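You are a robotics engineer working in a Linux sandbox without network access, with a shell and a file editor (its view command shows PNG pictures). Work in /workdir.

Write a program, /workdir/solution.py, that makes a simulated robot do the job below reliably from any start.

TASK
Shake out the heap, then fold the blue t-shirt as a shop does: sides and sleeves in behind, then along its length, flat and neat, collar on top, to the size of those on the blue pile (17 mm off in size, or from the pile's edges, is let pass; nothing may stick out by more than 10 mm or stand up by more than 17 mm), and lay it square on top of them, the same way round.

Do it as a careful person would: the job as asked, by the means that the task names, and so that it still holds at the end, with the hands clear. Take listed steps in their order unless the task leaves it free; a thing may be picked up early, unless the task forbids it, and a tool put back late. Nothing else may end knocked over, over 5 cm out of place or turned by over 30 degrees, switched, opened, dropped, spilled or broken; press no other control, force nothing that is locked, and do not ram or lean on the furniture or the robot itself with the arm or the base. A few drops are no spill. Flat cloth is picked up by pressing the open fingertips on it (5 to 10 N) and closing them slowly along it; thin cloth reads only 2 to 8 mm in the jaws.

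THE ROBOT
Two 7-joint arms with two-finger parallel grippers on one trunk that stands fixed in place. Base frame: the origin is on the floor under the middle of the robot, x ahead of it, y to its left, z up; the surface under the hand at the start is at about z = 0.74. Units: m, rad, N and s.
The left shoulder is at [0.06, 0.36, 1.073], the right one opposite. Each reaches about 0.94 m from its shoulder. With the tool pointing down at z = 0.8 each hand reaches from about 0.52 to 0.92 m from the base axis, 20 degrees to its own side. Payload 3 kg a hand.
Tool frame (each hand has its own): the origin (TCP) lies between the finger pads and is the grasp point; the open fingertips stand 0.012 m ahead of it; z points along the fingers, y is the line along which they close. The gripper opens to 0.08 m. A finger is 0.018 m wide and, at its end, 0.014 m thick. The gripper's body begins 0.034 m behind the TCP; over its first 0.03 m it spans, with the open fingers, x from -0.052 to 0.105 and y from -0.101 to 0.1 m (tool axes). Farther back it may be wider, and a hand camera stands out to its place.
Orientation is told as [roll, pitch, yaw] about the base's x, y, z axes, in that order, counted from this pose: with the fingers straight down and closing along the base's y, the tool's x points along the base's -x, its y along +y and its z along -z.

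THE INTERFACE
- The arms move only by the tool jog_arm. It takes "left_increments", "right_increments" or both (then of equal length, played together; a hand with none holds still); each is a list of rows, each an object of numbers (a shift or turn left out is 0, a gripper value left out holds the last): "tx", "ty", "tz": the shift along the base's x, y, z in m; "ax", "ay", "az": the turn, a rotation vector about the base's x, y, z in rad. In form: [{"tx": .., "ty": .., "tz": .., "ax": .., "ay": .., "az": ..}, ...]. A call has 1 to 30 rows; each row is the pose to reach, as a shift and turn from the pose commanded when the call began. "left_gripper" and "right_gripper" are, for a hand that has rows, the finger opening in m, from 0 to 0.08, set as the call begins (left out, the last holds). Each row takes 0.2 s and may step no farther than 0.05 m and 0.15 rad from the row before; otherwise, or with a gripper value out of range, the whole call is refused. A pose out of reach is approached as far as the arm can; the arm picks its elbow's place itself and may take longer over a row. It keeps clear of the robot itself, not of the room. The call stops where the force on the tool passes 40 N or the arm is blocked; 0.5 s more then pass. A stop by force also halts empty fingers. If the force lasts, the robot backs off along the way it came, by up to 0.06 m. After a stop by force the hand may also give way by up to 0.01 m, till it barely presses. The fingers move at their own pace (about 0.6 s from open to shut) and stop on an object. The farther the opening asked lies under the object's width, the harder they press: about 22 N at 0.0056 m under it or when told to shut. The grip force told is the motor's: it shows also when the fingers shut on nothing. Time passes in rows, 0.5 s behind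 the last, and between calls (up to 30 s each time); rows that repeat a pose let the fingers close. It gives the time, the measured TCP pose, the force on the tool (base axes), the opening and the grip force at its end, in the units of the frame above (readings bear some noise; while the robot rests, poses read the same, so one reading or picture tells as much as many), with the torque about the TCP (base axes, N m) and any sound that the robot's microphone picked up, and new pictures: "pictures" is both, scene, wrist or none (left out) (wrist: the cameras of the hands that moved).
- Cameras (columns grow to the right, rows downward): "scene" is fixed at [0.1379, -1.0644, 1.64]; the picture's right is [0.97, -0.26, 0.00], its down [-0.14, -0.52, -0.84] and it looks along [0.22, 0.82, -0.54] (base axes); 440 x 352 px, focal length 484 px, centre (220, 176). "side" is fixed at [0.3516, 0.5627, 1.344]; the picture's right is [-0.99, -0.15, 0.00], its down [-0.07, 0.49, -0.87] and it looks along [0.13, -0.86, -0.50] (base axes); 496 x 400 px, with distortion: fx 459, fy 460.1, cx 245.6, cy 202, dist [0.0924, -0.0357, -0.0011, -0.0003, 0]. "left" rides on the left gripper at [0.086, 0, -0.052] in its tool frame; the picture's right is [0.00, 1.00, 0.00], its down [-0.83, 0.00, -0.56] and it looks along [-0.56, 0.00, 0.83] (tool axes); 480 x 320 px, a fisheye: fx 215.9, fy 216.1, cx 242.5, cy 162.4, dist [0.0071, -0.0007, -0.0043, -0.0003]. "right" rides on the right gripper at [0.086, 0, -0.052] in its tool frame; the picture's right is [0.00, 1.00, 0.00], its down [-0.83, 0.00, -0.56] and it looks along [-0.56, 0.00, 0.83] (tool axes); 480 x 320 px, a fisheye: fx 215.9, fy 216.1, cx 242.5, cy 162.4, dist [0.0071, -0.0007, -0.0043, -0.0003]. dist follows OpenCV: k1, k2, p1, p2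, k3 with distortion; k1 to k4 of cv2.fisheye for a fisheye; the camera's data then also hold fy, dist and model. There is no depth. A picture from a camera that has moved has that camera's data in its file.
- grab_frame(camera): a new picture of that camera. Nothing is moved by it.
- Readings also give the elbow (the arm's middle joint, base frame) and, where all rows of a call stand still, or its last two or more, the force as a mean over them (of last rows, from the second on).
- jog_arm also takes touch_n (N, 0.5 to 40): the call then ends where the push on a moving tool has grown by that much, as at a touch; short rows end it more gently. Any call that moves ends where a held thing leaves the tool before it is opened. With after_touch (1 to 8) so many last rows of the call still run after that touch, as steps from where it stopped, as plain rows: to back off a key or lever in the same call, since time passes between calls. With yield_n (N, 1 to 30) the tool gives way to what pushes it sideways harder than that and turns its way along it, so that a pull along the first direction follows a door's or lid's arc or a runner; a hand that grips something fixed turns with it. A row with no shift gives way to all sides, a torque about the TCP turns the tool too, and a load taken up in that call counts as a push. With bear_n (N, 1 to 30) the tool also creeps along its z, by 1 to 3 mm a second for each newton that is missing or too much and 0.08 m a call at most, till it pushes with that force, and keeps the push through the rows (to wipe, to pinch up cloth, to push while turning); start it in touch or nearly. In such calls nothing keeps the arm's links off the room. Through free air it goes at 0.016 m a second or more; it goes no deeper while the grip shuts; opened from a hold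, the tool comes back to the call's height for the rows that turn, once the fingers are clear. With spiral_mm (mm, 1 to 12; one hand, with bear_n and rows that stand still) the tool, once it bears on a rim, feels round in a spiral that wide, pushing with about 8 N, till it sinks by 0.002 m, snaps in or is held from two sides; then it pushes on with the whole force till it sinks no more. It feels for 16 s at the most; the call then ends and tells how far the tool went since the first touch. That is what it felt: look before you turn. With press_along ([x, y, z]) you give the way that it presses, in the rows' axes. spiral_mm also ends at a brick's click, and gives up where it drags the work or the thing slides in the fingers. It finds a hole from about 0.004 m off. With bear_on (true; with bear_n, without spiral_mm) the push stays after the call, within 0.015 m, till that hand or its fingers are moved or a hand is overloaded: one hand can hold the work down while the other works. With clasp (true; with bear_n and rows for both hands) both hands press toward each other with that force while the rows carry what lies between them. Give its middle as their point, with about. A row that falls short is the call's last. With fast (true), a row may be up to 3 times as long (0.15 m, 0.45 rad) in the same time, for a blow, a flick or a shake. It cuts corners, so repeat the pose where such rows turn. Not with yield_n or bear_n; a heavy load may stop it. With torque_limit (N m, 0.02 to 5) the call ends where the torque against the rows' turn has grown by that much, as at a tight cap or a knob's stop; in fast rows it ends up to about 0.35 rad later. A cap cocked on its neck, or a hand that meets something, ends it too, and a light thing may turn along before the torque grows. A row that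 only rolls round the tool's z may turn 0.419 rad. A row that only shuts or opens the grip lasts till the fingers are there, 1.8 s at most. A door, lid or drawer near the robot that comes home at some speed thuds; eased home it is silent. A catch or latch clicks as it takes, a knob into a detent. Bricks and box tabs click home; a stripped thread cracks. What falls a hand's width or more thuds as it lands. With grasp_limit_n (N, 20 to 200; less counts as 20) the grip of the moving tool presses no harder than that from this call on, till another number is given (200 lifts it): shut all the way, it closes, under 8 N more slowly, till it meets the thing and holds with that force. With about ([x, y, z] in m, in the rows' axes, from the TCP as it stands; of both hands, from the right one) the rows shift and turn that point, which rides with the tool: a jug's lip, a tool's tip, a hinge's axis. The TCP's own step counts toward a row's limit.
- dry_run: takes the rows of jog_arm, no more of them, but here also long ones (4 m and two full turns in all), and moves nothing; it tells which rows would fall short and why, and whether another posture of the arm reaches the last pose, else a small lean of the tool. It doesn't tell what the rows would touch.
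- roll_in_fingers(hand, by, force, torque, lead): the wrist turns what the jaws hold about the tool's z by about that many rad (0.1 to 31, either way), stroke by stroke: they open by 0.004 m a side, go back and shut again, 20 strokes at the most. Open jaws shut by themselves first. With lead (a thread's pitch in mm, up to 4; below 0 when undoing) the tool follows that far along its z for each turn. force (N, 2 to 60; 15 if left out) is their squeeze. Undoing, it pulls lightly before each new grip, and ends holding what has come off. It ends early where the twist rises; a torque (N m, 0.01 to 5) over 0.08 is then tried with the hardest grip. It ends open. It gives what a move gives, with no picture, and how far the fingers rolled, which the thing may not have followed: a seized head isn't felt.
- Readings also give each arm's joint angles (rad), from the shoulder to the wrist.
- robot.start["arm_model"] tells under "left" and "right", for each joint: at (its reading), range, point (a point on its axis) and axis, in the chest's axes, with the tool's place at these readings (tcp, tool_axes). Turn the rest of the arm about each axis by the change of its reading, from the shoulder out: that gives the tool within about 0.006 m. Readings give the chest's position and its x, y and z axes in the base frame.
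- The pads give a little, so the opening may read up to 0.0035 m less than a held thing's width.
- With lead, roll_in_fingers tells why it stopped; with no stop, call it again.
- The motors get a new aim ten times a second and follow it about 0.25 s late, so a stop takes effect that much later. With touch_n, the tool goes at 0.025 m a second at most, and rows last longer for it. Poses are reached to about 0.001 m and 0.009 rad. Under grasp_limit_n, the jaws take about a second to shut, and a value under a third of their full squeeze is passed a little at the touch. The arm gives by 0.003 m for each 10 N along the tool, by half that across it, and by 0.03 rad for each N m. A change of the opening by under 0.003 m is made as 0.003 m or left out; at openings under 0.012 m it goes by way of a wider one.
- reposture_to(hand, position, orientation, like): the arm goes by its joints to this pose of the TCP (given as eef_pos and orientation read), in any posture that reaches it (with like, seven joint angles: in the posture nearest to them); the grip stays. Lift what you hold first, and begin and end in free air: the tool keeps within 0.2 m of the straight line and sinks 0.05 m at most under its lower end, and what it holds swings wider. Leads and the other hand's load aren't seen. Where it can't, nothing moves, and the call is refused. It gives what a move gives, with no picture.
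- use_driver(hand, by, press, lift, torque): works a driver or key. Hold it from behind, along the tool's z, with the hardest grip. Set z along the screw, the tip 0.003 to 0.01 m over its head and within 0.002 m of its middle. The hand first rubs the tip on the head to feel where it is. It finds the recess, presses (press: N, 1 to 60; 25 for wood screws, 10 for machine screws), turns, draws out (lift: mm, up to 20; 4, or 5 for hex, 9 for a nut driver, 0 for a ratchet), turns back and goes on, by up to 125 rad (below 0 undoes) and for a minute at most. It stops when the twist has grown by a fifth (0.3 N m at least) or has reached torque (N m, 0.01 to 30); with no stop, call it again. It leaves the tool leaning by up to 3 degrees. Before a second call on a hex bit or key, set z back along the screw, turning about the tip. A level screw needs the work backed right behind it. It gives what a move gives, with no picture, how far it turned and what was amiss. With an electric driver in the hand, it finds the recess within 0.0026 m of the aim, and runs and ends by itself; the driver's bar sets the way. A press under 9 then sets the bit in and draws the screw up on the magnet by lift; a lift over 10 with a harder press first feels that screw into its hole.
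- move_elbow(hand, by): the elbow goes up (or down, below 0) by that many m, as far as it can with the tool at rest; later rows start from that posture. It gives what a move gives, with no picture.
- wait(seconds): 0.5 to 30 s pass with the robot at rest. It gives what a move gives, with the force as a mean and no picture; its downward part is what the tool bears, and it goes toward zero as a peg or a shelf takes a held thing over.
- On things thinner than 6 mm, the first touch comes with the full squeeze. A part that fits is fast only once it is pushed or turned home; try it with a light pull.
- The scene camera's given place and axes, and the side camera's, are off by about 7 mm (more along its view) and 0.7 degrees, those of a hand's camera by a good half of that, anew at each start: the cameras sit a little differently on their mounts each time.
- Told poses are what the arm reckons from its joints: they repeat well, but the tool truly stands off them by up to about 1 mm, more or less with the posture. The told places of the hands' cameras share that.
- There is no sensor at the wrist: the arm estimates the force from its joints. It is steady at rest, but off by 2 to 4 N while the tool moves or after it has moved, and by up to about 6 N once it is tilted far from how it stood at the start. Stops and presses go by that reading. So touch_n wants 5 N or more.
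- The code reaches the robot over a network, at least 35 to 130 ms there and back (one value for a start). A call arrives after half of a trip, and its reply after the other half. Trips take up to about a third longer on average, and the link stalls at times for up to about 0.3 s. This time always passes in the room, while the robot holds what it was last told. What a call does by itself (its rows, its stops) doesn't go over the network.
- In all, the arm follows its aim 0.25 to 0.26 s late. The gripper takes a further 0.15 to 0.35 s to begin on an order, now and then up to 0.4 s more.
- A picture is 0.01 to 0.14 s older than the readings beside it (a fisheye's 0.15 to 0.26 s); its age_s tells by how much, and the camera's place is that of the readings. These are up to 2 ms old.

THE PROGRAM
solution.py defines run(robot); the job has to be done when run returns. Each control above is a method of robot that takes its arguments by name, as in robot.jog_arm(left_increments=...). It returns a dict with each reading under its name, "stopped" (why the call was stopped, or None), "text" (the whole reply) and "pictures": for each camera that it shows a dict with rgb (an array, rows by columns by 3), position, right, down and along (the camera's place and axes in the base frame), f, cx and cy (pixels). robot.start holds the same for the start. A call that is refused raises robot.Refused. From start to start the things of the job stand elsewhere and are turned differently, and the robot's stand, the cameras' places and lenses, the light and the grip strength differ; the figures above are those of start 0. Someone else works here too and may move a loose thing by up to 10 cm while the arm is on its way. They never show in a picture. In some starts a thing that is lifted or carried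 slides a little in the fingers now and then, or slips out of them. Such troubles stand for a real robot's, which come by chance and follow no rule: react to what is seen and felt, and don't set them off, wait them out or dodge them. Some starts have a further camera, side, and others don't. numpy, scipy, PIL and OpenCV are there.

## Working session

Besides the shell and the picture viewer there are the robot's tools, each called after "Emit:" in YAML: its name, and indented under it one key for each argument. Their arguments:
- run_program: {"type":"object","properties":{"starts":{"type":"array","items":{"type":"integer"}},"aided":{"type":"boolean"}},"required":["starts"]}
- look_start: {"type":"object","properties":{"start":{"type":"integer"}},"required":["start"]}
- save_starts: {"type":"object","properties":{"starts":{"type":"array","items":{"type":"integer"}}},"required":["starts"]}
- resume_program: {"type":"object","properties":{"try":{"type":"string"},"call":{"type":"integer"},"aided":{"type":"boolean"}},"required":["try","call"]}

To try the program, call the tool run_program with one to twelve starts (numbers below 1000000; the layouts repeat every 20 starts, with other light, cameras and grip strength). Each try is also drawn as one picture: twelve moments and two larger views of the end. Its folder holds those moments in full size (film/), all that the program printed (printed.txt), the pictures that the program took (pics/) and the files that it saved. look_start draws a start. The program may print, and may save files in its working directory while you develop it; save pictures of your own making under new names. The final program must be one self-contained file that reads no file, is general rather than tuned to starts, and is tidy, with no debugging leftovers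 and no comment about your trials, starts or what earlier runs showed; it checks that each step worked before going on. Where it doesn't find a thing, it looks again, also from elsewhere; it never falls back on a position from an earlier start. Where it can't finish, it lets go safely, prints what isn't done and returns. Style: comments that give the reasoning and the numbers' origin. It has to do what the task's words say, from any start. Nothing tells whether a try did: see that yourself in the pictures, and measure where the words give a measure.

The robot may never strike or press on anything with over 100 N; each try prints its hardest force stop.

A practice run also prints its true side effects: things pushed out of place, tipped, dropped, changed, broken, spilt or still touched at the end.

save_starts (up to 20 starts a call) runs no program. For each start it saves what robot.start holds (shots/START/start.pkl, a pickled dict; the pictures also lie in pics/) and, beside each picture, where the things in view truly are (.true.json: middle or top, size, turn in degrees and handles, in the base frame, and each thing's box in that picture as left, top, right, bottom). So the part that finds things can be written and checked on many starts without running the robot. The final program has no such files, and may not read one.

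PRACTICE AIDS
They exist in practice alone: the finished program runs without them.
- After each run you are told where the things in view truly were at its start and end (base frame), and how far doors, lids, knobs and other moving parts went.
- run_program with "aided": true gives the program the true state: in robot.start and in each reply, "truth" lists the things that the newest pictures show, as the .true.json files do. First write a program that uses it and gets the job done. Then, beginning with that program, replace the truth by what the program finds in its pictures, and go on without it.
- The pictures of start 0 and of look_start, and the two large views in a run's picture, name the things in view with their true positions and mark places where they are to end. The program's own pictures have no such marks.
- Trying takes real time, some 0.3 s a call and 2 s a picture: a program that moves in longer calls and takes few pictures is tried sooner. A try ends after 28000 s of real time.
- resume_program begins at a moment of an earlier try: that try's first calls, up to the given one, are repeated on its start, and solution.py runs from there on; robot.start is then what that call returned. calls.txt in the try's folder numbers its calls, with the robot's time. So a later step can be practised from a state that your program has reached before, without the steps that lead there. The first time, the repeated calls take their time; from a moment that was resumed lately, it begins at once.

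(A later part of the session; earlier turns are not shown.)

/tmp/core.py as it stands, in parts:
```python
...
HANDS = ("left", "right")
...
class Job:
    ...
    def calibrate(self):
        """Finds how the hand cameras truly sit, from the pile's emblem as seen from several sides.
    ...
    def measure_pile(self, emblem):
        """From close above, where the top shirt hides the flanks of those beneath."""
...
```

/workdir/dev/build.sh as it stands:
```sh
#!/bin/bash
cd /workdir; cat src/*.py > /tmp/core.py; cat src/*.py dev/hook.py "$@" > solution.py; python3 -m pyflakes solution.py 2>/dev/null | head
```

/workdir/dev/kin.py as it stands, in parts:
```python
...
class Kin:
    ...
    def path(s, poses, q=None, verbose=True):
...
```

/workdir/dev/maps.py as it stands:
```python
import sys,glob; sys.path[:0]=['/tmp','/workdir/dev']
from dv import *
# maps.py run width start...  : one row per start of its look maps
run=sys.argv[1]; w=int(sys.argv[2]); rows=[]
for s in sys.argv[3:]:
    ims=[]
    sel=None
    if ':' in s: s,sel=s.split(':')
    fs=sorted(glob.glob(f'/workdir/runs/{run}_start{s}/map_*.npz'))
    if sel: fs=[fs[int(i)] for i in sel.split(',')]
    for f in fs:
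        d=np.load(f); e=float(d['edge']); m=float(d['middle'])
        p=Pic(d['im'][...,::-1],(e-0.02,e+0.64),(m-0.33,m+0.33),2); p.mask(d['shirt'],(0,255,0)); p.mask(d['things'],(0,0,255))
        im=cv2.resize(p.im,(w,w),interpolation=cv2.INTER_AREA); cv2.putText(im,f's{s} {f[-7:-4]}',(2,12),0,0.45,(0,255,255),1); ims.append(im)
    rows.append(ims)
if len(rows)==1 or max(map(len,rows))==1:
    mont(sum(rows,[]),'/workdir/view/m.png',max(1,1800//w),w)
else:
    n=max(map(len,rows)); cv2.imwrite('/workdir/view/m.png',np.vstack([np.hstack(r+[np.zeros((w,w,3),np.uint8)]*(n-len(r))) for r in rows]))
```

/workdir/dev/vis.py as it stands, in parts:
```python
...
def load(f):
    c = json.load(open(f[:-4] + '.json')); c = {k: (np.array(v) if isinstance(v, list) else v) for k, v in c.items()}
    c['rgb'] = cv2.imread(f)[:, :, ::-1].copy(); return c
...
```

```bash
cd /workdir; ls runs | tail -30; for s in 3 6 8; do ls runs/021_start$s/map_*; grep -E "FRAME|FLANK|WIDTHS|FOLD|>>> fold|>>> stack|PILE|VIEWS" runs/021_start$s/log.txt | cut -c1-200; done; cat dev/dv.py; cat dev/sum.sh dev/sh.sh
```

```text
019_start13
019_start14
019_start15
019_start16
019_start18
019_start19
019_start3
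019_start4
019_start5
019_start7
020_start0
020_start1
020_start10
020_start2
020_start3
020_start4
020_start5
020_start7
021_start0
021_start1
021_start10
021_start11
021_start2
021_start3
021_start4
021_start5
021_start6
021_start7
021_start8
021_start9
runs/021_start3/map_029.npz
runs/021_start3/map_071.npz
runs/021_start3/map_087.npz
runs/021_start3/map_106.npz
runs/021_start3/map_120.npz
runs/021_start3/map_134.npz
runs/021_start3/map_148.npz
runs/021_start3/map_162.npz
runs/021_start3/map_176.npz
    PILE {"origin": [0.5703, -0.3024], "along": [0.9816, -0.1908], "across": [0.1908, 0.9816], "width": 0.1759, "length": 0.2139, "top": 0.7763, "emblem": [0.5391, -0.2942]}
    FRAME 106 [832, 25] 3.5 
    FLANK 1 [153, 156, 155, 154, 154, 155, 156, 156, 186, 201, 196, 188, 180, 136]
    FLANK -1 [160, 155, 155, 155, 155, 155, 157, 157, 164, 180, 194, 206, 191, 120]
>>> fold_side at call 106 t=187.8
    FRAME 120 [840, 14] 2.3 {1: 89}
    FLANK 1 [71, 80, 96, 105, 114, 121, 130, 136, 179, 192, 192, 184, 173, 124]
    FLANK -1 [165, 160, 158, 157, 158, 158, 159, 160, 163, 180, 194, 207, 203, 136]
    FRAME 134 [839, 14] 1.7 {1: 89}
    FLANK 1 [124, 129, 124, 119, 109, 94, 77, 74, 71, 68, 69, 66, 62, 59]
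    FLANK -1 [163, 159, 158, 157, 158, 157, 158, 159, 160, 176, 189, 202, 201, 133]
>>> fold_side at call 134 t=228.6
    FRAME 148 [841, 3] -1.0 {1: 89, -1: 97}
    FLANK 1 [111, 111, 108, 104, 93, 81, 68, 68, 69, 69, 70, 68, 65, 63]
    FLANK -1 [107, 109, 106, 110, 111, 123, 130, 138, 151, 171, 186, 198, 179, 121]
    FRAME 162 [841, 2] -1.2 {1: 89, -1: 97}
    FLANK 1 [110, 111, 108, 104, 95, 81, 68, 69, 69, 70, 71, 69, 66, 62]
    FLANK -1 [108, 109, 109, 112, 109, 109, 106, 104, 101, 98, 98, 97, 96, 92]
    WIDTHS [220, 220, 216, 216, 212, 204, 194, 186, 174, 172, 172, 170, 168, 168, 168, 168, 164, 162]
>>> fold_length at call 162 t=270.3
>>> stack at call 169 t=288.9
    FOLD [658, 3] 2.8 width 216 at v [16, 183]
    PILE {"origin": [0.5729, -0.3036], "along": [0.9724, -0.2334], "across": [0.2334, 0.9724], "width": 0.1758, "length": 0.2138, "top": 0.7763, "emblem": [0.5425, -0.2943]}
VIEWS laid 187
VIEWS patted 198
runs/021_start6/map_029.npz
runs/021_start6/map_068.npz
runs/021_start6/map_085.npz
runs/021_start6/map_103.npz
runs/021_start6/map_120.npz
runs/021_start6/map_138.npz
runs/021_start6/map_155.npz
runs/021_start6/map_167.npz
runs/021_start6/map_178.npz
runs/021_start6/map_192.npz
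runs/021_start6/map_207.npz
runs/021_start6/map_222.npz
    PILE {"origin": [0.4233, -0.3421], "along": [0.9483, -0.3173], "across": [0.3173, 0.9483], "width": 0.1764, "length": 0.2149, "top": 0.7762, "emblem": [0.3938, -0.3306]}
    FRAME 155 [745, 53] -0.7 
    FLANK 1 [146, 156, 158, 159, 159, 159, 158, 158, 208, 231, 245, 229, 184, 120]
    FLANK -1 [162, 160, 158, 157, 157, 159, 159, 160, 166, 181, 193, 195, 178, 130]
>>> fold_side at call 155 t=286.9
    FRAME 167 [756, 58] 1.7 {1: 89}
    FLANK 1 [80, 89, 92, 97, 102, 109, 118, 167, 198, 224, 221, 194, 159, 115]
    FLANK -1 [161, 159, 156, 155, 156, 159, 160, 161, 170, 185, 197, 200, 183, 132]
    FRAME 178 [757, 61] 2.5 {1: 89}
    FLANK 1 [86, 93, 96, 98, 95, 90, 89, 87, 86, 85, 81, 80, 75, 73]
    FLANK -1 [160, 158, 155, 156, 156, 159, 160, 162, 173, 188, 200, 203, 184, 135]
>>> fold_side at call 178 t=324.7
    FRAME 192 [765, 68] 1.7 {1: 89, -1: 90}
    FLANK 1 [82, 91, 96, 101, 101, 98, 97, 96, 95, 94, 91, 87, 82, 77]
    FLANK -1 [104, 103, 106, 113, 124, 131, 136, 142, 161, 182, 189, 190, 160, 113]
    FRAME 207 [765, 68] 1.9 {1: 89, -1: 90}
    FLANK 1 [81, 90, 96, 99, 100, 97, 96, 95, 94, 93, 90, 85, 80, 75]
    FLANK -1 [99, 100, 99, 98, 94, 89, 87, 88, 86, 86, 88, 85, 78, 67]
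    WIDTHS [186, 192, 194, 196, 198, 194, 188, 184, 183, 183, 182, 180, 179, 179, 178, 174, 168, 158]
>>> fold_length at call 207 t=367.1
>>> stack at call 214 t=380.2
    FOLD [573, 50] 4.7 width 210 at v [10, 193]
    PILE {"origin": [0.4232, -0.3423], "along": [0.9483, -0.3173], "across": [0.3173, 0.9483], "width": 0.1767, "length": 0.2149, "top": 0.7762, "emblem": [0.3941, -0.331]}
VIEWS laid 233
VIEWS patted 244
runs/021_start8/map_029.npz
runs/021_start8/map_068.npz
runs/021_start8/map_088.npz
runs/021_start8/map_106.npz
runs/021_start8/map_123.npz
runs/021_start8/map_140.npz
runs/021_start8/map_154.npz
runs/021_start8/map_165.npz
runs/021_start8/map_179.npz
runs/021_start8/map_193.npz
runs/021_start8/map_205.npz
    PILE {"origin": [0.4968, -0.3732], "along": [0.9998, -0.0175], "across": [0.0175, 0.9998], "width": 0.1785, "length": 0.2168, "top": 0.7744, "emblem": [0.4653, -0.3707]}
    FRAME 140 [782, 66] 3.9 
    FLANK 1 [157, 162, 163, 163, 164, 163, 164, 164, 203, 200, 194, 190, 184, 144]
    FLANK -1 [162, 162, 162, 163, 163, 163, 162, 163, 172, 186, 196, 208, 193, 137]
>>> fold_side at call 140 t=246.5
    FRAME 154 [787, 64] 2.8 {1: 90}
    FLANK 1 [91, 96, 97, 100, 103, 114, 124, 175, 176, 178, 182, 184, 168, 131]
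    FLANK -1 [157, 157, 158, 158, 159, 158, 158, 158, 165, 181, 192, 204, 198, 144]
    FRAME 165 [791, 68] 4.7 {1: 90}
    FLANK 1 [95, 100, 103, 103, 102, 99, 97, 93, 89, 82, 76, 77, 75, 74]
    FLANK -1 [156, 156, 157, 159, 159, 160, 160, 161, 170, 182, 193, 203, 200, 142]
>>> fold_side at call 165 t=280.6
    FRAME 179 [793, 65] 4.5 {1: 90, -1: 85}
    FLANK 1 [82, 88, 92, 94, 93, 91, 91, 89, 84, 80, 74, 75, 73, 71]
    FLANK -1 [93, 95, 100, 100, 110, 121, 135, 143, 166, 182, 197, 202, 170, 122]
    FRAME 193 [794, 69] 4.2 {1: 90, -1: 85}
    FLANK 1 [86, 94, 98, 99, 98, 96, 96, 94, 90, 86, 83, 79, 75, 71]
    FLANK -1 [88, 91, 92, 92, 90, 89, 89, 85, 81, 79, 79, 77, 74, 72]
    WIDTHS [181, 187, 190, 191, 189, 188, 187, 187, 185, 183, 177, 171, 165, 164, 162, 161, 155, 149]
>>> fold_length at call 193 t=318.2
import sys,glob,json,os,pickle; sys.path[:0]=['/tmp','/workdir/dev']
from core import *; from vis import load; from mont import mont
def truth(d,name):
    T={}
    for l in open(d+'/log.txt'):
        if 'TRUTH' in l:
            o=json.loads(l.split('TRUTH')[1])
            if o['name']==name and (name=='blue t-shirt' or o['centre'][2]>0.765): T=o
    return T
class Pic:
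    def __init__(s,colour,xr,yr,k=2):
        s.xr,s.yr,s.k=xr,yr,k
        i0,j0=np.round((np.array([xr[0],yr[0]])-MAP_ORIGIN)/CELL).astype(int); i1,j1=np.round((np.array([xr[1],yr[1]])-MAP_ORIGIN)/CELL).astype(int)
        i0=max(i0,0); j0=max(j0,0); i1=min(i1,colour.shape[0]-1); j1=min(j1,colour.shape[1]-1)
        s.top=MAP_ORIGIN+CELL*np.array([i1,j1])
        im=np.clip(colour[i0:i1+1,j0:j1+1][::-1,::-1,::-1],0,255).astype(np.uint8)
        s.im=cv2.resize(im,None,fx=k,fy=k,interpolation=cv2.INTER_CUBIC)
    def px(s,P): return (((s.top-np.atleast_2d(P)[:,:2])/CELL+0.5)*s.k-0.5)[:,::-1]
    def poly(s,P,c,closed=True): cv2.polylines(s.im,[np.round(s.px(P)*16).astype(np.int32)],closed,c,1,cv2.LINE_AA,4); return s
    def dot(s,P,c,r=3):
        for p in s.px(P): cv2.circle(s.im,tuple(np.round(p).astype(int)),r,c,-1)
        return s
    def mask(s,m,c):
        for q in cv2.findContours(m.astype(np.uint8),cv2.RETR_LIST,cv2.CHAIN_APPROX_NONE)[0]: s.poly(MAP_ORIGIN+CELL*q[:,0,::-1],c)
        return s
    def text(s,t,y=12): cv2.putText(s.im,t,(2,y),0,0.45,(0,255,255),1); return s
def box(t):
    V=heading(np.radians(t['yaw']+90)); U=leftward(V); c=np.array(t['centre'][:2])
    return [c+a*U*t['size'][0]/2+b*V*t['size'][1]/2 for a,b in ((1,1),(1,-1),(-1,-1),(-1,1))]
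#!/bin/bash
r=$1; shift
for s in "$@"; do echo -n "s$s: "; grep -E '^(>>>|!!!|    -> )' /workdir/runs/${r}_start$s/log.txt | grep -vE 'calibrate|measure_pile|spread_out|let_go' | sed -e 's/at call //' -e 's/ t=.*//' -e "s/'it is //g; s/'//g; s/lay_by_//; s/a sleeve is turned in/sleeve/; s/off the site/off/" | cut -c1-90 | tr '\n' '|' | sed -e 's/>>> //g' -e 's/  */ /g' -e 's/ -> //g'; grep -oE 't=[0-9.]+ real=[0-9]+' /workdir/runs/${r}_start$s/log.txt | tail -1; done
#!/bin/bash
awk -v a=$3 -v b=$4 '/^\[/{n=substr($1,2)+0} n>=a&&n<=b' /workdir/runs/$1_start$2/log.txt | grep -v -e TRUTH ${6:--e} '  Q' | sed -e 's/ real=[0-9]*//' -e 's/\b0\././g' -e 's/, / /g' | cut -c1-${5:-250}
```

```bash
cd /workdir; python3 dev/maps.py 021 300 3:3,4,5,6,7,8 6:6,7,8,9,10,11 8:6,7,8,9,10 && echo ok; ls runs/021_start6 runs/021_start6/pics | tail -40
```

```text
ok
202_right.json
202_right.png
213_left.json
213_left.png
214_right.json
214_right.png
225_left.json
225_left.png
226_right.json
226_right.png
228_left.json
228_left.png
229_right.json
229_right.png
241_left.json
241_left.png
242_right.json
242_right.png
244_left.json
244_left.png
245_right.json
245_right.png
257_left.json
257_left.png
258_right.json
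258_right.png
260_left.json
260_left.png
261_right.json
261_right.png
263_right.json
263_right.png
276_right.json
276_right.png
279_left.json
279_left.png
288_right.json
288_right.png
291_left.json
291_left.png
```

View /workdir/view/m.png

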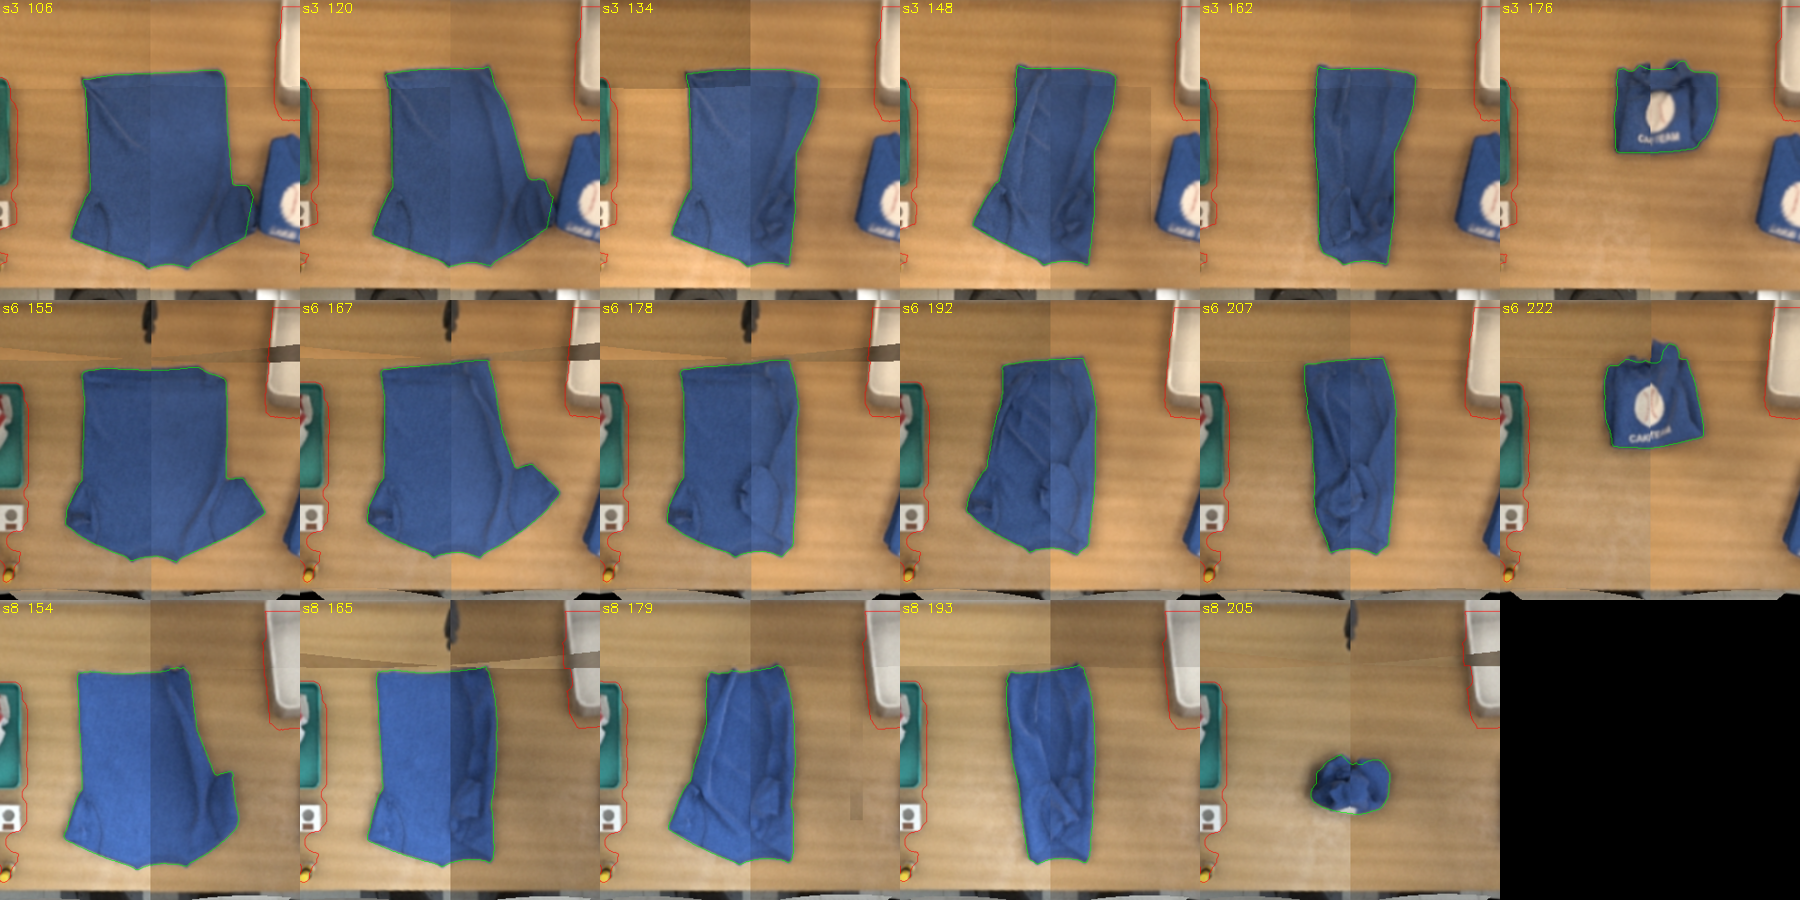

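```bash
cd /workdir; ls runs/021_start6 runs/021_start6/film; ls runs/021_start3/pics | tail -8; python3 - <<'E'
import cv2,numpy as np,glob
ims=[]
for s in (6,3):
    fs=sorted(glob.glob(f'runs/021_start{s}/pics/*.png'))[-4:]
    ims.append(np.hstack([cv2.imread(f) for f in fs]))
cv2.imwrite('view/m.png',np.vstack(ims))
E
```

```text
runs/021_start6:
calls.txt
film
film.png
log.txt
map_029.npz
map_068.npz
map_085.npz
map_103.npz
map_120.npz
map_138.npz
map_155.npz
map_167.npz
map_178.npz
map_192.npz
map_207.npz
map_222.npz
pics
printed.txt
solution.py

runs/021_start6/film:
00_0s.png
01_22s.png
02_44s.png
03_68s.png
04_92s.png
05_120s.png
06_151s.png
07_193s.png
08_242s.png
09_287s.png
10_358s.png
11_438s.png
224_right.json
224_right.png
227_left.json
227_left.png
236_right.json
236_right.png
239_left.json
239_left.png
```

View /workdir/view/m.png

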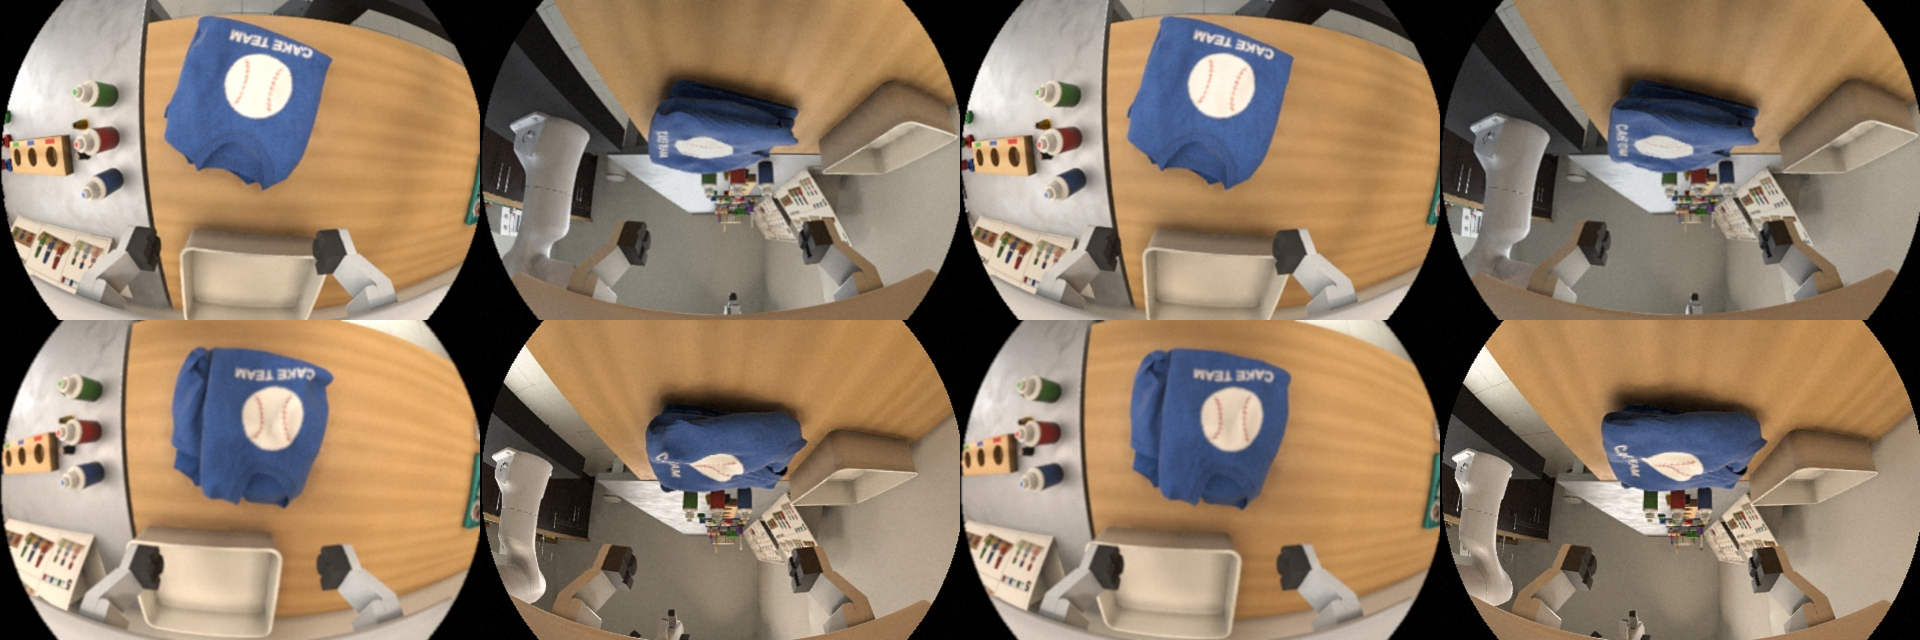

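```bash
cd /workdir; for d in runs/01[0-8]*; do echo -n "$d "; grep -oE 't=[0-9.]+ real=[0-9]+' $d/log.txt 2>/dev/null | sed -n '1p;$p' | tr '\n' ' '; stat -c %y $d | cut -c12-19; done; for d in runs/02[01]*; do echo -n "$d "; grep -oE 't=[0-9.]+ real=[0-9]+' $d/log.txt | tail -1| tr '\n' ' '; stat -c %y $d | cut -c12-19; done; nproc; grep TRUTH runs/021_start6/log.txt | tail -3
```

```text
runs/010_start0 t=113.2 real=3 t=171.4 real=205 01:09:21
runs/011_start0 t=173.3 real=2 t=190.4 real=145 01:18:50
runs/012_start0 t=143.5 real=2 t=196.1 real=260 01:27:15
runs/013_start0 t=100.8 real=12 t=174.9 real=322 01:42:47
runs/014_start0 t=115.7 real=2 t=133.5 real=88 01:52:20
runs/015_start0 t=135.5 real=2 t=189.6 real=242 01:59:42
runs/016_start0 t=192.2 real=3 t=212.8 real=156 02:08:09
runs/017_start0 t=215.3 real=5 t=237.7 real=403 03:00:56
runs/018_start0 t=234.6 real=15 t=244.2 real=44 03:12:01
runs/020_start0 t=296.7 real=2467 04:33:07
runs/020_start1 t=203.4 real=2126 04:27:21
runs/020_start10 t=175.7 real=1527 04:17:04
runs/020_start2 t=239.1 real=2053 04:26:10
runs/020_start3 t=207.9 real=1907 04:23:40
runs/020_start4 t=196.6 real=1834 04:23:10
runs/020_start5 t=241.9 real=1909 04:24:28
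runs/020_start7 t=323.4 real=2579 04:34:52
runs/021_start0 t=296.9 real=3278 05:40:55
runs/021_start1 t=299.6 real=3561 05:45:55
runs/021_start10 t=220.1 real=3064 05:37:21
runs/021_start11 t=248.8 real=3244 05:40:17
runs/021_start2 t=304.3 real=3751 05:48:36
runs/021_start3 t=350.1 real=3601 05:46:39
runs/021_start4 t=272.3 real=3059 05:37:44
runs/021_start5 t=250.4 real=3108 05:38:38
runs/021_start6 t=438.1 real=4018 05:53:00
runs/021_start7 t=226.8 real=3123 05:38:48
runs/021_start8 t=340.0 real=3596 05:46:32
runs/021_start9 t=245.6 real=3037 05:37:00
2
   TRUTH {"name": "blue t-shirt", "centre": [0.404, -0.332, 0.795], "corners": [[0.285, -0.406, 0.789], [0.469, -0.457, 0.791], [0.545, -0.31, 0.8], [0.345, -0.209, 0.799]], "top_z": 0.82, "own_corners": [[0.48, -0.312, 0.803], [0.444, -0.414, 0.791], [0.459, -0.334, 0.796], [0.394, -0.331, 0.786]], "lies_open": 0.31, "neck": [0.519, -0.352, 0.784]}
   TRUTH {"name": "folded blue t-shirt", "centre": [0.424, -0.343, 0.771], "size": [0.189, 0.229, 0.021], "yaw": -109.0, "tilt": 0, "foot_top_z": [0.761, 0.782]}
   TRUTH {"name": "folded blue t-shirt", "centre": [0.433, -0.341, 0.75], "size": [0.189, 0.229, 0.021], "yaw": -112.0, "tilt": 0, "foot_top_z": [0.738, 0.762]}
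```

```bash
cd /workdir; dev/sh.sh 021 6 153 233 200; head -5 runs/021_start6/calls.txt; sed -n '150,158p' runs/021_start6/calls.txt | cut -c1-150
```

```text
[153] go<look<spread_out  t=286.9 L[.56 .285 1.144 .0 -.314 .0] w=.08 F=[-2.0 1.0 1.2] R[.559 -.155 1.144 .003 -.316 .002] w=.08 F=[.4 .2 -2.1] 
[154] snap left picture<look<spread_out
[155] snap right picture<look<spread_out
=== look at call 155 area=.1387
    -> flaws [] [4 11] [245 195]
    FRAME 155 [745 53] -.7 
    FLANK 1 [146 156 158 159 159 159 158 158 208 231 245 229 184 120]
    FLANK -1 [162 160 158 157 157 159 159 160 166 181 193 195 178 130]
>>> fold_side at call 155 t=286.9
[156] go<pinch<fold_over  t=289.6 L[.449 .421 1.08 .004 -.003 -.001] w=.0301 F=[-.2 .3 .8] R[.71 -.088 .93 .506 -.208 -.118] w=.0304 F=[-1.1 .8 -.8] 
[157] pinch<fold_over<fold_side  t=291.3 R[.71 -.089 .759 .513 -.21 -.121] w=.0304 F=[-.1 1.5 -.4] 
[158] pinch<fold_over<fold_side  t=292.2 R[.71 -.089 .758 .513 -.206 -.116] w=.0304 F=[.6 1.2 5.3] 
[159] pinch<fold_over<fold_side  t=294.2 R[.71 -.088 .758 .517 -.205 -.117] w=.0034 F=[.0 2.0 6.4] 
[160] arc<fold_over<fold_side  t=298.0 R[.711 .0 .763 .51 -.007 -.006] w=.0034 F=[.4 -1.3 1.5] 
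[161] release<fold_over<fold_side  t=299.1 R[.71 .0 .762 .509 -.005 .003] w=.0304 F=[-.5 .4 .8] 
[162] release<fold_over<fold_side  t=300.9 R[.711 .024 .831 .509 -.005 .003] w=.0304 F=[.1 .5 -.7] 
[163] rise<go<look  t=301.9 R[.711 .025 .931 .509 -.005 .003] w=.0304 F=[1.3 .2 -1.9] 
[164] go<look<track  t=304.2 L[.56 .284 1.145 -.0 -.309 .0] w=.08 F=[-1.4 -.2 .6] R[.56 -.155 1.144 .003 -.313 -.005] w=.08 F=[1.4 .3 -1.7] 
[165] straighten_elbow<look<track reposture_to t=305.6 L[.56 .284 1.144 .0 -.309 .0] w=.08 F=[-1.4 -.2 .6] 
[166] snap left picture<look<track
[167] snap right picture<look<track
=== look at call 167 area=.1243
    FRAME 167 [756 58] 1.7 {1: 89}
    FLANK 1 [80 89 92 97 102 109 118 167 198 224 221 194 159 115]
    FLANK -1 [161 159 156 155 156 159 160 161 170 185 197 200 183 132]
[168] go<pinch<fold_over  t=307.4 L[.45 .42 1.08 -.003 -.0 -.003] w=.0295 F=[-1.1 -.3 .3] R[.468 -.161 .93 .026 -.007 -.0] w=.0298 F=[.2 1.4 .1] 
[169] pinch<fold_over<fold_side  t=309.0 R[.468 -.162 .759 .035 .002 .002] w=.0298 F=[.5 -.9 -.5] 
[170] pinch<fold_over<fold_side  t=309.9 R[.468 -.161 .755 .035 .003 .002] w=.0298 F=[-1.1 .4 3.4] 
[171] pinch<fold_over<fold_side  t=315.5 R[.468 -.161 .754 .033 .012 .007] w=.0028 F=[.4 .2 8.4] 
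[172] arc<fold_over<fold_side  t=319.2 R[.46 .081 .77 .03 -.003 -.007] w=.0028 F=[-.5 .0 -1.6] 
[173] release<fold_over<fold_side  t=320.4 R[.46 .081 .769 .03 -.003 -.007] w=.0298 F=[-.1 .0 -2.2] 
[174] release<fold_over<fold_side  t=321.9 R[.459 .106 .839 .03 -.003 -.007] w=.0298 F=[.4 .1 -1.0] 
[175] rise<go<look  t=322.9 R[.46 .106 .93 .03 -.003 -.007] w=.0298 F=[-.1 .0 -1.7] 
[176] go<look<track  t=324.7 L[.559 .284 1.144 .003 -.312 .004] w=.0797 F=[-.9 -.1 .2] R[.56 -.156 1.145 -.003 -.316 -.001] w=.08 F=[1.1 1.0 -2.0] 
[177] snap left picture<look<track
[178] snap right picture<look<track
=== look at call 178 area=.1050
    FRAME 178 [757 61] 2.5 {1: 89}
    FLANK 1 [86 93 96 98 95 90 89 87 86 85 81 80 75 73]
    FLANK -1 [160 158 155 156 156 159 160 162 173 188 200 203 184 135]
>>> fold_side at call 178 t=324.7
[179] go<pinch<fold_over  t=327.0 L[.73 .206 .929 .042 -.002 .003] w=.0301 F=[-1.5 .2 -.1] R[.449 -.42 1.079 .002 -.0 .005] w=.0298 F=[.3 1.8 -1.3] 
[180] pinch<fold_over<fold_side  t=328.7 L[.729 .206 .759 .044 .002 -.007] w=.0301 F=[-1.6 -.3 .1] 
[181] pinch<fold_over<fold_side  t=329.6 L[.729 .206 .756 .044 .004 -.008] w=.0298 F=[-1.9 .9 4.6] 
[182] pinch<fold_over<fold_side  t=335.2 L[.73 .206 .756 .042 .007 -.011] w=.0037 F=[-1.1 .3 6.8] 
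[183] arc<fold_over<fold_side  t=339.0 L[.733 .11 .763 .047 -.007 .003] w=.0037 F=[-1.9 .0 4.6] 
[184] release<fold_over<fold_side  t=340.1 L[.733 .11 .763 .049 -.005 .01] w=.0295 F=[-2.1 -.7 2.7] 
[185] release<fold_over<fold_side  t=341.7 L[.733 .085 .831 .049 -.005 .009] w=.0295 F=[-.9 .4 -.1] 
[186] rise<go<look  t=342.6 L[.733 .085 .931 .049 -.004 .009] w=.0295 F=[-1.7 -.5 .3] 
[187] go<look<track  t=344.9 L[.559 .285 1.144 -.005 -.314 .004] w=.0797 F=[-1.0 1.1 2.0] R[.56 -.156 1.144 -.005 -.316 -.001] w=.0797 F=[1.1 1.9 -.1] 
[188] snap left picture<look<track
[189] snap right picture<look<track
[190] go<look<track  t=347.3 L[.58 .285 1.169 .003 .007 -.005] w=.0797 F=[-1.2 1.1 1.3] R[.581 -.154 1.169 .002 .005 -.005] w=.0797 F=[.3 -1.5 -1.2] 
[191] snap left picture<look<track
[192] snap right picture<look<track
=== look at call 192 area=.0955
    FRAME 192 [765 68] 1.7 {1: 89 -1: 90}
    FLANK 1 [82 91 96 101 101 98 97 96 95 94 91 87 82 77]
    FLANK -1 [104 103 106 113 124 131 136 142 161 182 189 190 160 113]
[193] go<pinch<fold_over  t=349.5 L[.435 .236 .93 -.757 -.004 -.002] w=.0298 F=[-1.4 -.3 1.6] R[.448 -.421 1.08 -.0 .0 .005] w=.0298 F=[.4 -.1 -.9] 
[194] pinch<fold_over<fold_side  t=351.1 L[.435 .236 .759 -.757 .0 -.003] w=.0298 F=[-1.2 .5 1.7] 
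[195] pinch<fold_over<fold_side  t=352.1 L[.434 .236 .757 -.756 .001 -.001] w=.0298 F=[-1.3 .7 1.7] 
[196] pinch<fold_over<fold_side  t=354.7 L[.435 .236 .755 -.755 .008 -.002] w=.004 F=[-1.4 .2 7.0] 
[197] arc<fold_over<fold_side  t=358.4 L[.439 .062 .77 -.754 -.002 .002] w=.004 F=[-1.1 .6 2.2] 
[198] release<fold_over<fold_side  t=359.6 L[.439 .062 .77 -.754 -.002 .005] w=.0298 F=[-1.4 1.0 1.8] 
[199] release<fold_over<fold_side  t=361.3 L[.44 .036 .84 -.754 -.002 .005] w=.0298 F=[-1.6 .2 .0] 
[200] rise<go<look  t=362.1 L[.44 .036 .93 -.754 -.001 .004] w=.0298 F=[-.5 .3 .5] 
[201] go<look<track  t=363.7 L[.56 .286 1.144 .002 -.318 -.005] w=.08 F=[-1.7 1.6 .9] R[.56 -.154 1.144 .0 -.306 .0] w=.0797 F=[-.3 -.4 -1.3] 
[202] straighten_elbow<look<track reposture_to t=365.4 L[.56 .286 1.144 .001 -.318 -.004] w=.08 F=[-1.1 .9 1.5] 
[203] snap left picture<look<track
[204] snap right picture<look<track
[205] go<look<track  t=367.1 L[.581 .285 1.168 .002 .005 .0] w=.08 F=[-.8 .7 .1] R[.58 -.155 1.169 -.0 .001 -.003] w=.0797 F=[.7 .0 .5] 
[206] snap left picture<look<track
[207] snap right picture<look<track
=== look at call 207 area=.0750
    FRAME 207 [765 68] 1.9 {1: 89 -1: 90}
    FLANK 1 [81 90 96 99 100 97 96 95 94 93 90 85 80 75]
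    FLANK -1 [99 100 99 98 94 89 87 88 86 86 88 85 78 67]
    WIDTHS [186 192 194 196 198 194 188 184 183 183 182 180 179 179 178 174 168 158]
>>> fold_length at call 207 t=367.1
[208] go<pinch<pinch_across  t=369.4 L[.377 .124 .93 -1.539 .008 -.097] w=.04 F=[-.9 1.1 1.0] R[.383 -.016 .93 1.604 -.007 .101] w=.0397 F=[.6 1.1 -.3] 
[209] pinch<pinch_across<fold_length  t=371.0 L[.378 .122 .764 -1.538 -.004 -.105] w=.04 F=[-2.4 .5 .8] R[.383 -.015 .765 1.6 -.006 .103] w=.0397 F=[-1.6 .2 -1.5] 
[210] pinch<pinch_across<fold_length  t=372.0 L[.378 .123 .761 -1.538 -.004 -.105] w=.04 F=[-2.3 .2 .1] R[.383 -.016 .759 1.6 -.005 .103] w=.0397 F=[-.1 .4 -.3] 
[211] pinch<pinch_across<fold_length  t=373.5 L[.379 .122 .756 -1.536 -.002 -.105] w=.0022 F=[-2.4 .5 5.6] R[.384 -.014 .757 1.602 -.001 .107] w=.0047 F=[.7 .5 6.9] 
[212] arc<fold_length  t=377.3 L[.735 .134 .779 -1.539 .01 -.237] w=.0022 F=[-1.1 .0 .5] R[.738 -.004 .778 1.6 -.002 .234] w=.0047 F=[1.7 -.4 -.5] 
[213] release<fold_length  t=378.4 L[.735 .134 .778 -1.539 .01 -.237] w=.0304 F=[-1.9 -.2 .5] R[.738 -.005 .776 1.606 -.01 .236] w=.0298 F=[.7 .7 .4] 
[214] release<fold_length  t=380.2 L[.754 .136 .848 -1.539 .008 -.237] w=.0304 F=[-.5 -.1 -.4] R[.758 -.005 .846 1.604 -.01 .234] w=.0298 F=[1.3 -1.1 -2.1] 
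>>> stack at call 214 t=380.2
[215] rise<go<look  t=381.0 L[.755 .136 .928 -1.538 .006 -.234] w=.0304 F=[1.1 1.3 -2.5] R[.759 -.005 .928 1.604 -.011 .232] w=.0298 F=[1.7 .3 -2.3] 
[216] go<look<fold_edge  t=383.2 L[.559 .284 1.147 -.007 -.307 .0] w=.08 F=[-1.2 .1 1.6] R[.559 -.154 1.147 .0 -.309 -.002] w=.0797 F=[.1 .5 -.3] 
[217] straighten_elbow<look<fold_edge reposture_to t=384.6 L[.559 .284 1.147 -.007 -.307 .0] w=.08 F=[-.4 -.2 .9] 
[218] snap left picture<look<fold_edge
[219] snap right picture<look<fold_edge
[220] go<look<fold_edge  t=386.3 L[.58 .284 1.169 .0 .003 .004] w=.08 F=[-1.6 .3 -.2] R[.58 -.155 1.168 .001 .0 .0] w=.0797 F=[.2 .2 -.7] 
[221] snap left picture<look<fold_edge
[222] snap right picture<look<fold_edge
=== look at call 222 area=.0389
    FOLD [573 50] 4.7 width 210 at v [10 193]
>>> measure_pile at call 222 t=386.3
[223] go<measure_pile<stack  t=388.1 L[.45 .421 1.08 -.002 .005 -.009] w=.08 F=[-1.3 1.0 .4] R[.484 -.331 .999 -.001 -.391 .004] w=.0797 F=[-.4 .9 -1.8] 
[224] snap right picture<measure_pile<stack
    PILE {"origin": [.4232 -.3423] "along": [.9483 -.3173] "across": [.3173 .9483] "width": .1767 "length": .2149 "top": .7762 "emblem": [.3941 -.331]}
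[225] go<pinch<pinch_across  t=390.4 L[.582 .142 .93 -1.485 .012 -.099] w=.04 F=[.0 .5 1.3] R[.597 -.039 .93 1.655 -.006 .103] w=.0397 F=[-.3 -.4 -1.7] 
[226] pinch<pinch_across<stack  t=392.1 L[.582 .142 .767 -1.487 .01 -.098] w=.04 F=[-.4 1.6 .3] R[.597 -.039 .766 1.653 -.005 .103] w=.0397 F=[1.4 -.5 -.7] 
[227] pinch<pinch_across<stack  t=393.1 L[.582 .142 .761 -1.485 .013 -.099] w=.04 F=[-1.6 .2 2.4] R[.597 -.039 .761 1.653 -.003 .103] w=.0397 F=[.7 -.7 1.4] 
[228] pinch<pinch_across<stack  t=394.8 L[.583 .142 .761 -1.486 .016 -.102] w=.0062 F=[-.9 -.4 6.6] R[.597 -.038 .76 1.655 -.005 .096] w=.0068 F=[-1.1 .1 7.3] 
[229] carry<stack  t=398.8 L[.751 .156 1.057 -1.493 .012 -.237] w=.0059 F=[-2.1 1.0 -1.5] R[.766 -.024 1.058 1.65 .061 .282] w=.0065 F=[-.2 .2 -.8] 
[230] carry<stack  t=403.9 L[.581 -.298 1.052 -1.891 .118 -.473] w=.0059 F=[.3 .7 -.6] R[.523 -.472 1.051 1.248 .079 .229] w=.0062 F=[.7 1.8 -.1] 
[231] carry<stack  t=408.2 L[.362 -.227 .813 -1.899 -.071 -.228] w=.0059 F=[-1.4 .2 .9] R[.304 -.399 .812 1.244 -.015 .241] w=.0062 F=[.2 .8 .4] 
[232] release<stack  t=409.4 L[.362 -.227 .812 -1.899 -.073 -.228] w=.0298 F=[-2.1 1.2 .4] R[.304 -.399 .812 1.244 -.015 .241] w=.0301 F=[.4 .6 .2] 
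[233] release<stack  t=411.3 L[.362 -.227 .882 -1.899 -.073 -.228] w=.0298 F=[-.4 .6 1.0] R[.304 -.398 .883 1.247 -.046 .245] w=.0301 F=[-.4 .1 -1.3] 
VIEWS laid 233
1 1.6 s jog_arm
2 1.6 s grab_frame
3 3.2 s jog_arm
4 3.2 s grab_frame
5 5.2 s jog_arm
150 282.0 s jog_arm
151 283.8 s jog_arm
152 284.7 s jog_arm
153 286.9 s jog_arm
154 286.9 s grab_frame
155 286.9 s grab_frame
156 289.6 s jog_arm
157 291.3 s jog_arm
158 292.2 s jog_arm
```

```bash
cd /workdir; cat dev/vis.py | head -30; cat > dev/state.py <<'E'
# state.py RUN start... : calibration and pile of earlier tries, for resumed experiments -> dev/states.py
import sys,glob,json,re; sys.path[:0]=['/tmp','/workdir/dev']
from dv import *
import os
S=json.load(open('/workdir/dev/states.json')) if os.path.exists('/workdir/dev/states.json') else {}
run=sys.argv[1]
for s in sys.argv[2:]:
    d=f'/workdir/runs/{run}_start{s}'
    fs=[f for f in sorted(glob.glob(d+'/pics/*.png')) if not os.path.basename(f).startswith('000')]
    it=iter(fs)
    class R: start={}
    job=Job(R); job.go=lambda *a,**k:None; job.picture=lambda hand: load(next(it)[:-4])
    e=job.calibrate(); job.measure_pile(e)
    m=np.load(sorted(glob.glob(d+'/map_*.npz'))[-1])
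    S[s]=dict(error={h:job.error[h].round(5).tolist() for h in HANDS},pile={k:np.round(v,5).tolist() for k,v in vars(job.pile).items()},middle=float(m['middle']))
    print(s,S[s])
json.dump(S,open('/workdir/dev/states.json','w'))
E
dev/build.sh dev/x3.py; ls runs/021_start6/pics | head -8; python3 dev/state.py 021 3 6 8
```

```text
import json, numpy as np, cv2
def load(f):
    c = json.load(open(f[:-4] + '.json')); c = {k: (np.array(v) if isinstance(v, list) else v) for k, v in c.items()}
    c['rgb'] = cv2.imread(f)[:, :, ::-1].copy(); return c
def project(c, P):
    d = np.asarray(P, float) - c['position']; x, y, z = d @ c['right'], d @ c['down'], d @ c['along']
    if c.get('model') == 'fisheye':
        r = np.hypot(x, y) + 1e-12; t = np.arctan2(r, z); k = c['dist']; t2 = t * t
        s = t * (1 + t2 * (k[0] + t2 * (k[1] + t2 * (k[2] + t2 * k[3])))) / r
        u, v = x * s, y * s
    else:
        u, v = x / z, y / z
        if 'dist' in c:
            k = c['dist']; r2 = u * u + v * v; f = 1 + k[0] * r2 + k[1] * r2 * r2; u, v = u * f, v * f
    return np.stack([c['f'] * u + c['cx'], c.get('fy', c['f']) * v + c['cy']], -1)
def ortho(c, z=0.744, xr=(0.25, 0.92), yr=(-0.55, 0.45), res=0.001, grid=True):
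    xs = np.arange(xr[1], xr[0], -res); ys = np.arange(yr[1], yr[0], -res)
    X, Y = np.meshgrid(xs, ys, indexing='ij'); uv = project(c, np.stack([X, Y, np.full_like(X, z)], -1)).astype(np.float32)
    im = cv2.remap(c['rgb'], uv[..., 0], uv[..., 1], cv2.INTER_CUBIC)[:, :, ::-1].copy()
    if grid:
        for x in np.arange(np.ceil(xr[0] * 10) / 10, xr[1], 0.1):
            for y in np.arange(np.ceil(yr[0] * 10) / 10, yr[1], 0.1):
                cv2.drawMarker(im, (int(round((yr[1] - y) / res)), int(round((xr[1] - x) / res))), (0, 255, 255), cv2.MARKER_CROSS, 5)
            cv2.putText(im, '%.1f' % x, (0, int((xr[1] - x) / res)), 0, 0.4, (0, 255, 255))
        for y in np.arange(np.ceil(yr[0] * 10) / 10, yr[1], 0.1): cv2.putText(im, '%.1f' % y, (int((yr[1] - y) / res), 10), 0, 0.4, (0, 255, 255))
    return im
000_left.json
000_left.png
000_right.json
000_right.png
000_scene.json
000_scene.png
000_side.json
000_side.pngTraceback (most recent call last):
  File "/workdir/dev/state.py", line 13, in <module>
    e=job.calibrate(); job.measure_pile(e)
  File "/tmp/core.py", line 673, in calibrate
    emblem, picture = self.find_pile()
                      ~~~~~~~~~~~~~~^^
  File "/tmp/core.py", line 660, in find_pile
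    picture = self.picture("right")
  File "/workdir/dev/state.py", line 12, in <lambda>
    job=Job(R); job.go=lambda *a,**k:None; job.picture=lambda hand: load(next(it)[:-4])
                                                                    ~~~~^^^^^^^^^^^^^^^
  File "/workdir/dev/vis.py", line 3, in load
    c = json.load(open(f[:-4] + '.json')); c = {k: (np.array(v) if isinstance(v, list) else v) for k, v in c.items()}
                  ~~~~^^^^^^^^^^^^^^^^^^
FileNotFoundError: [Errno 2] No such file or directory: '/workdir/runs/021_start3/pics/002_r.json'
```

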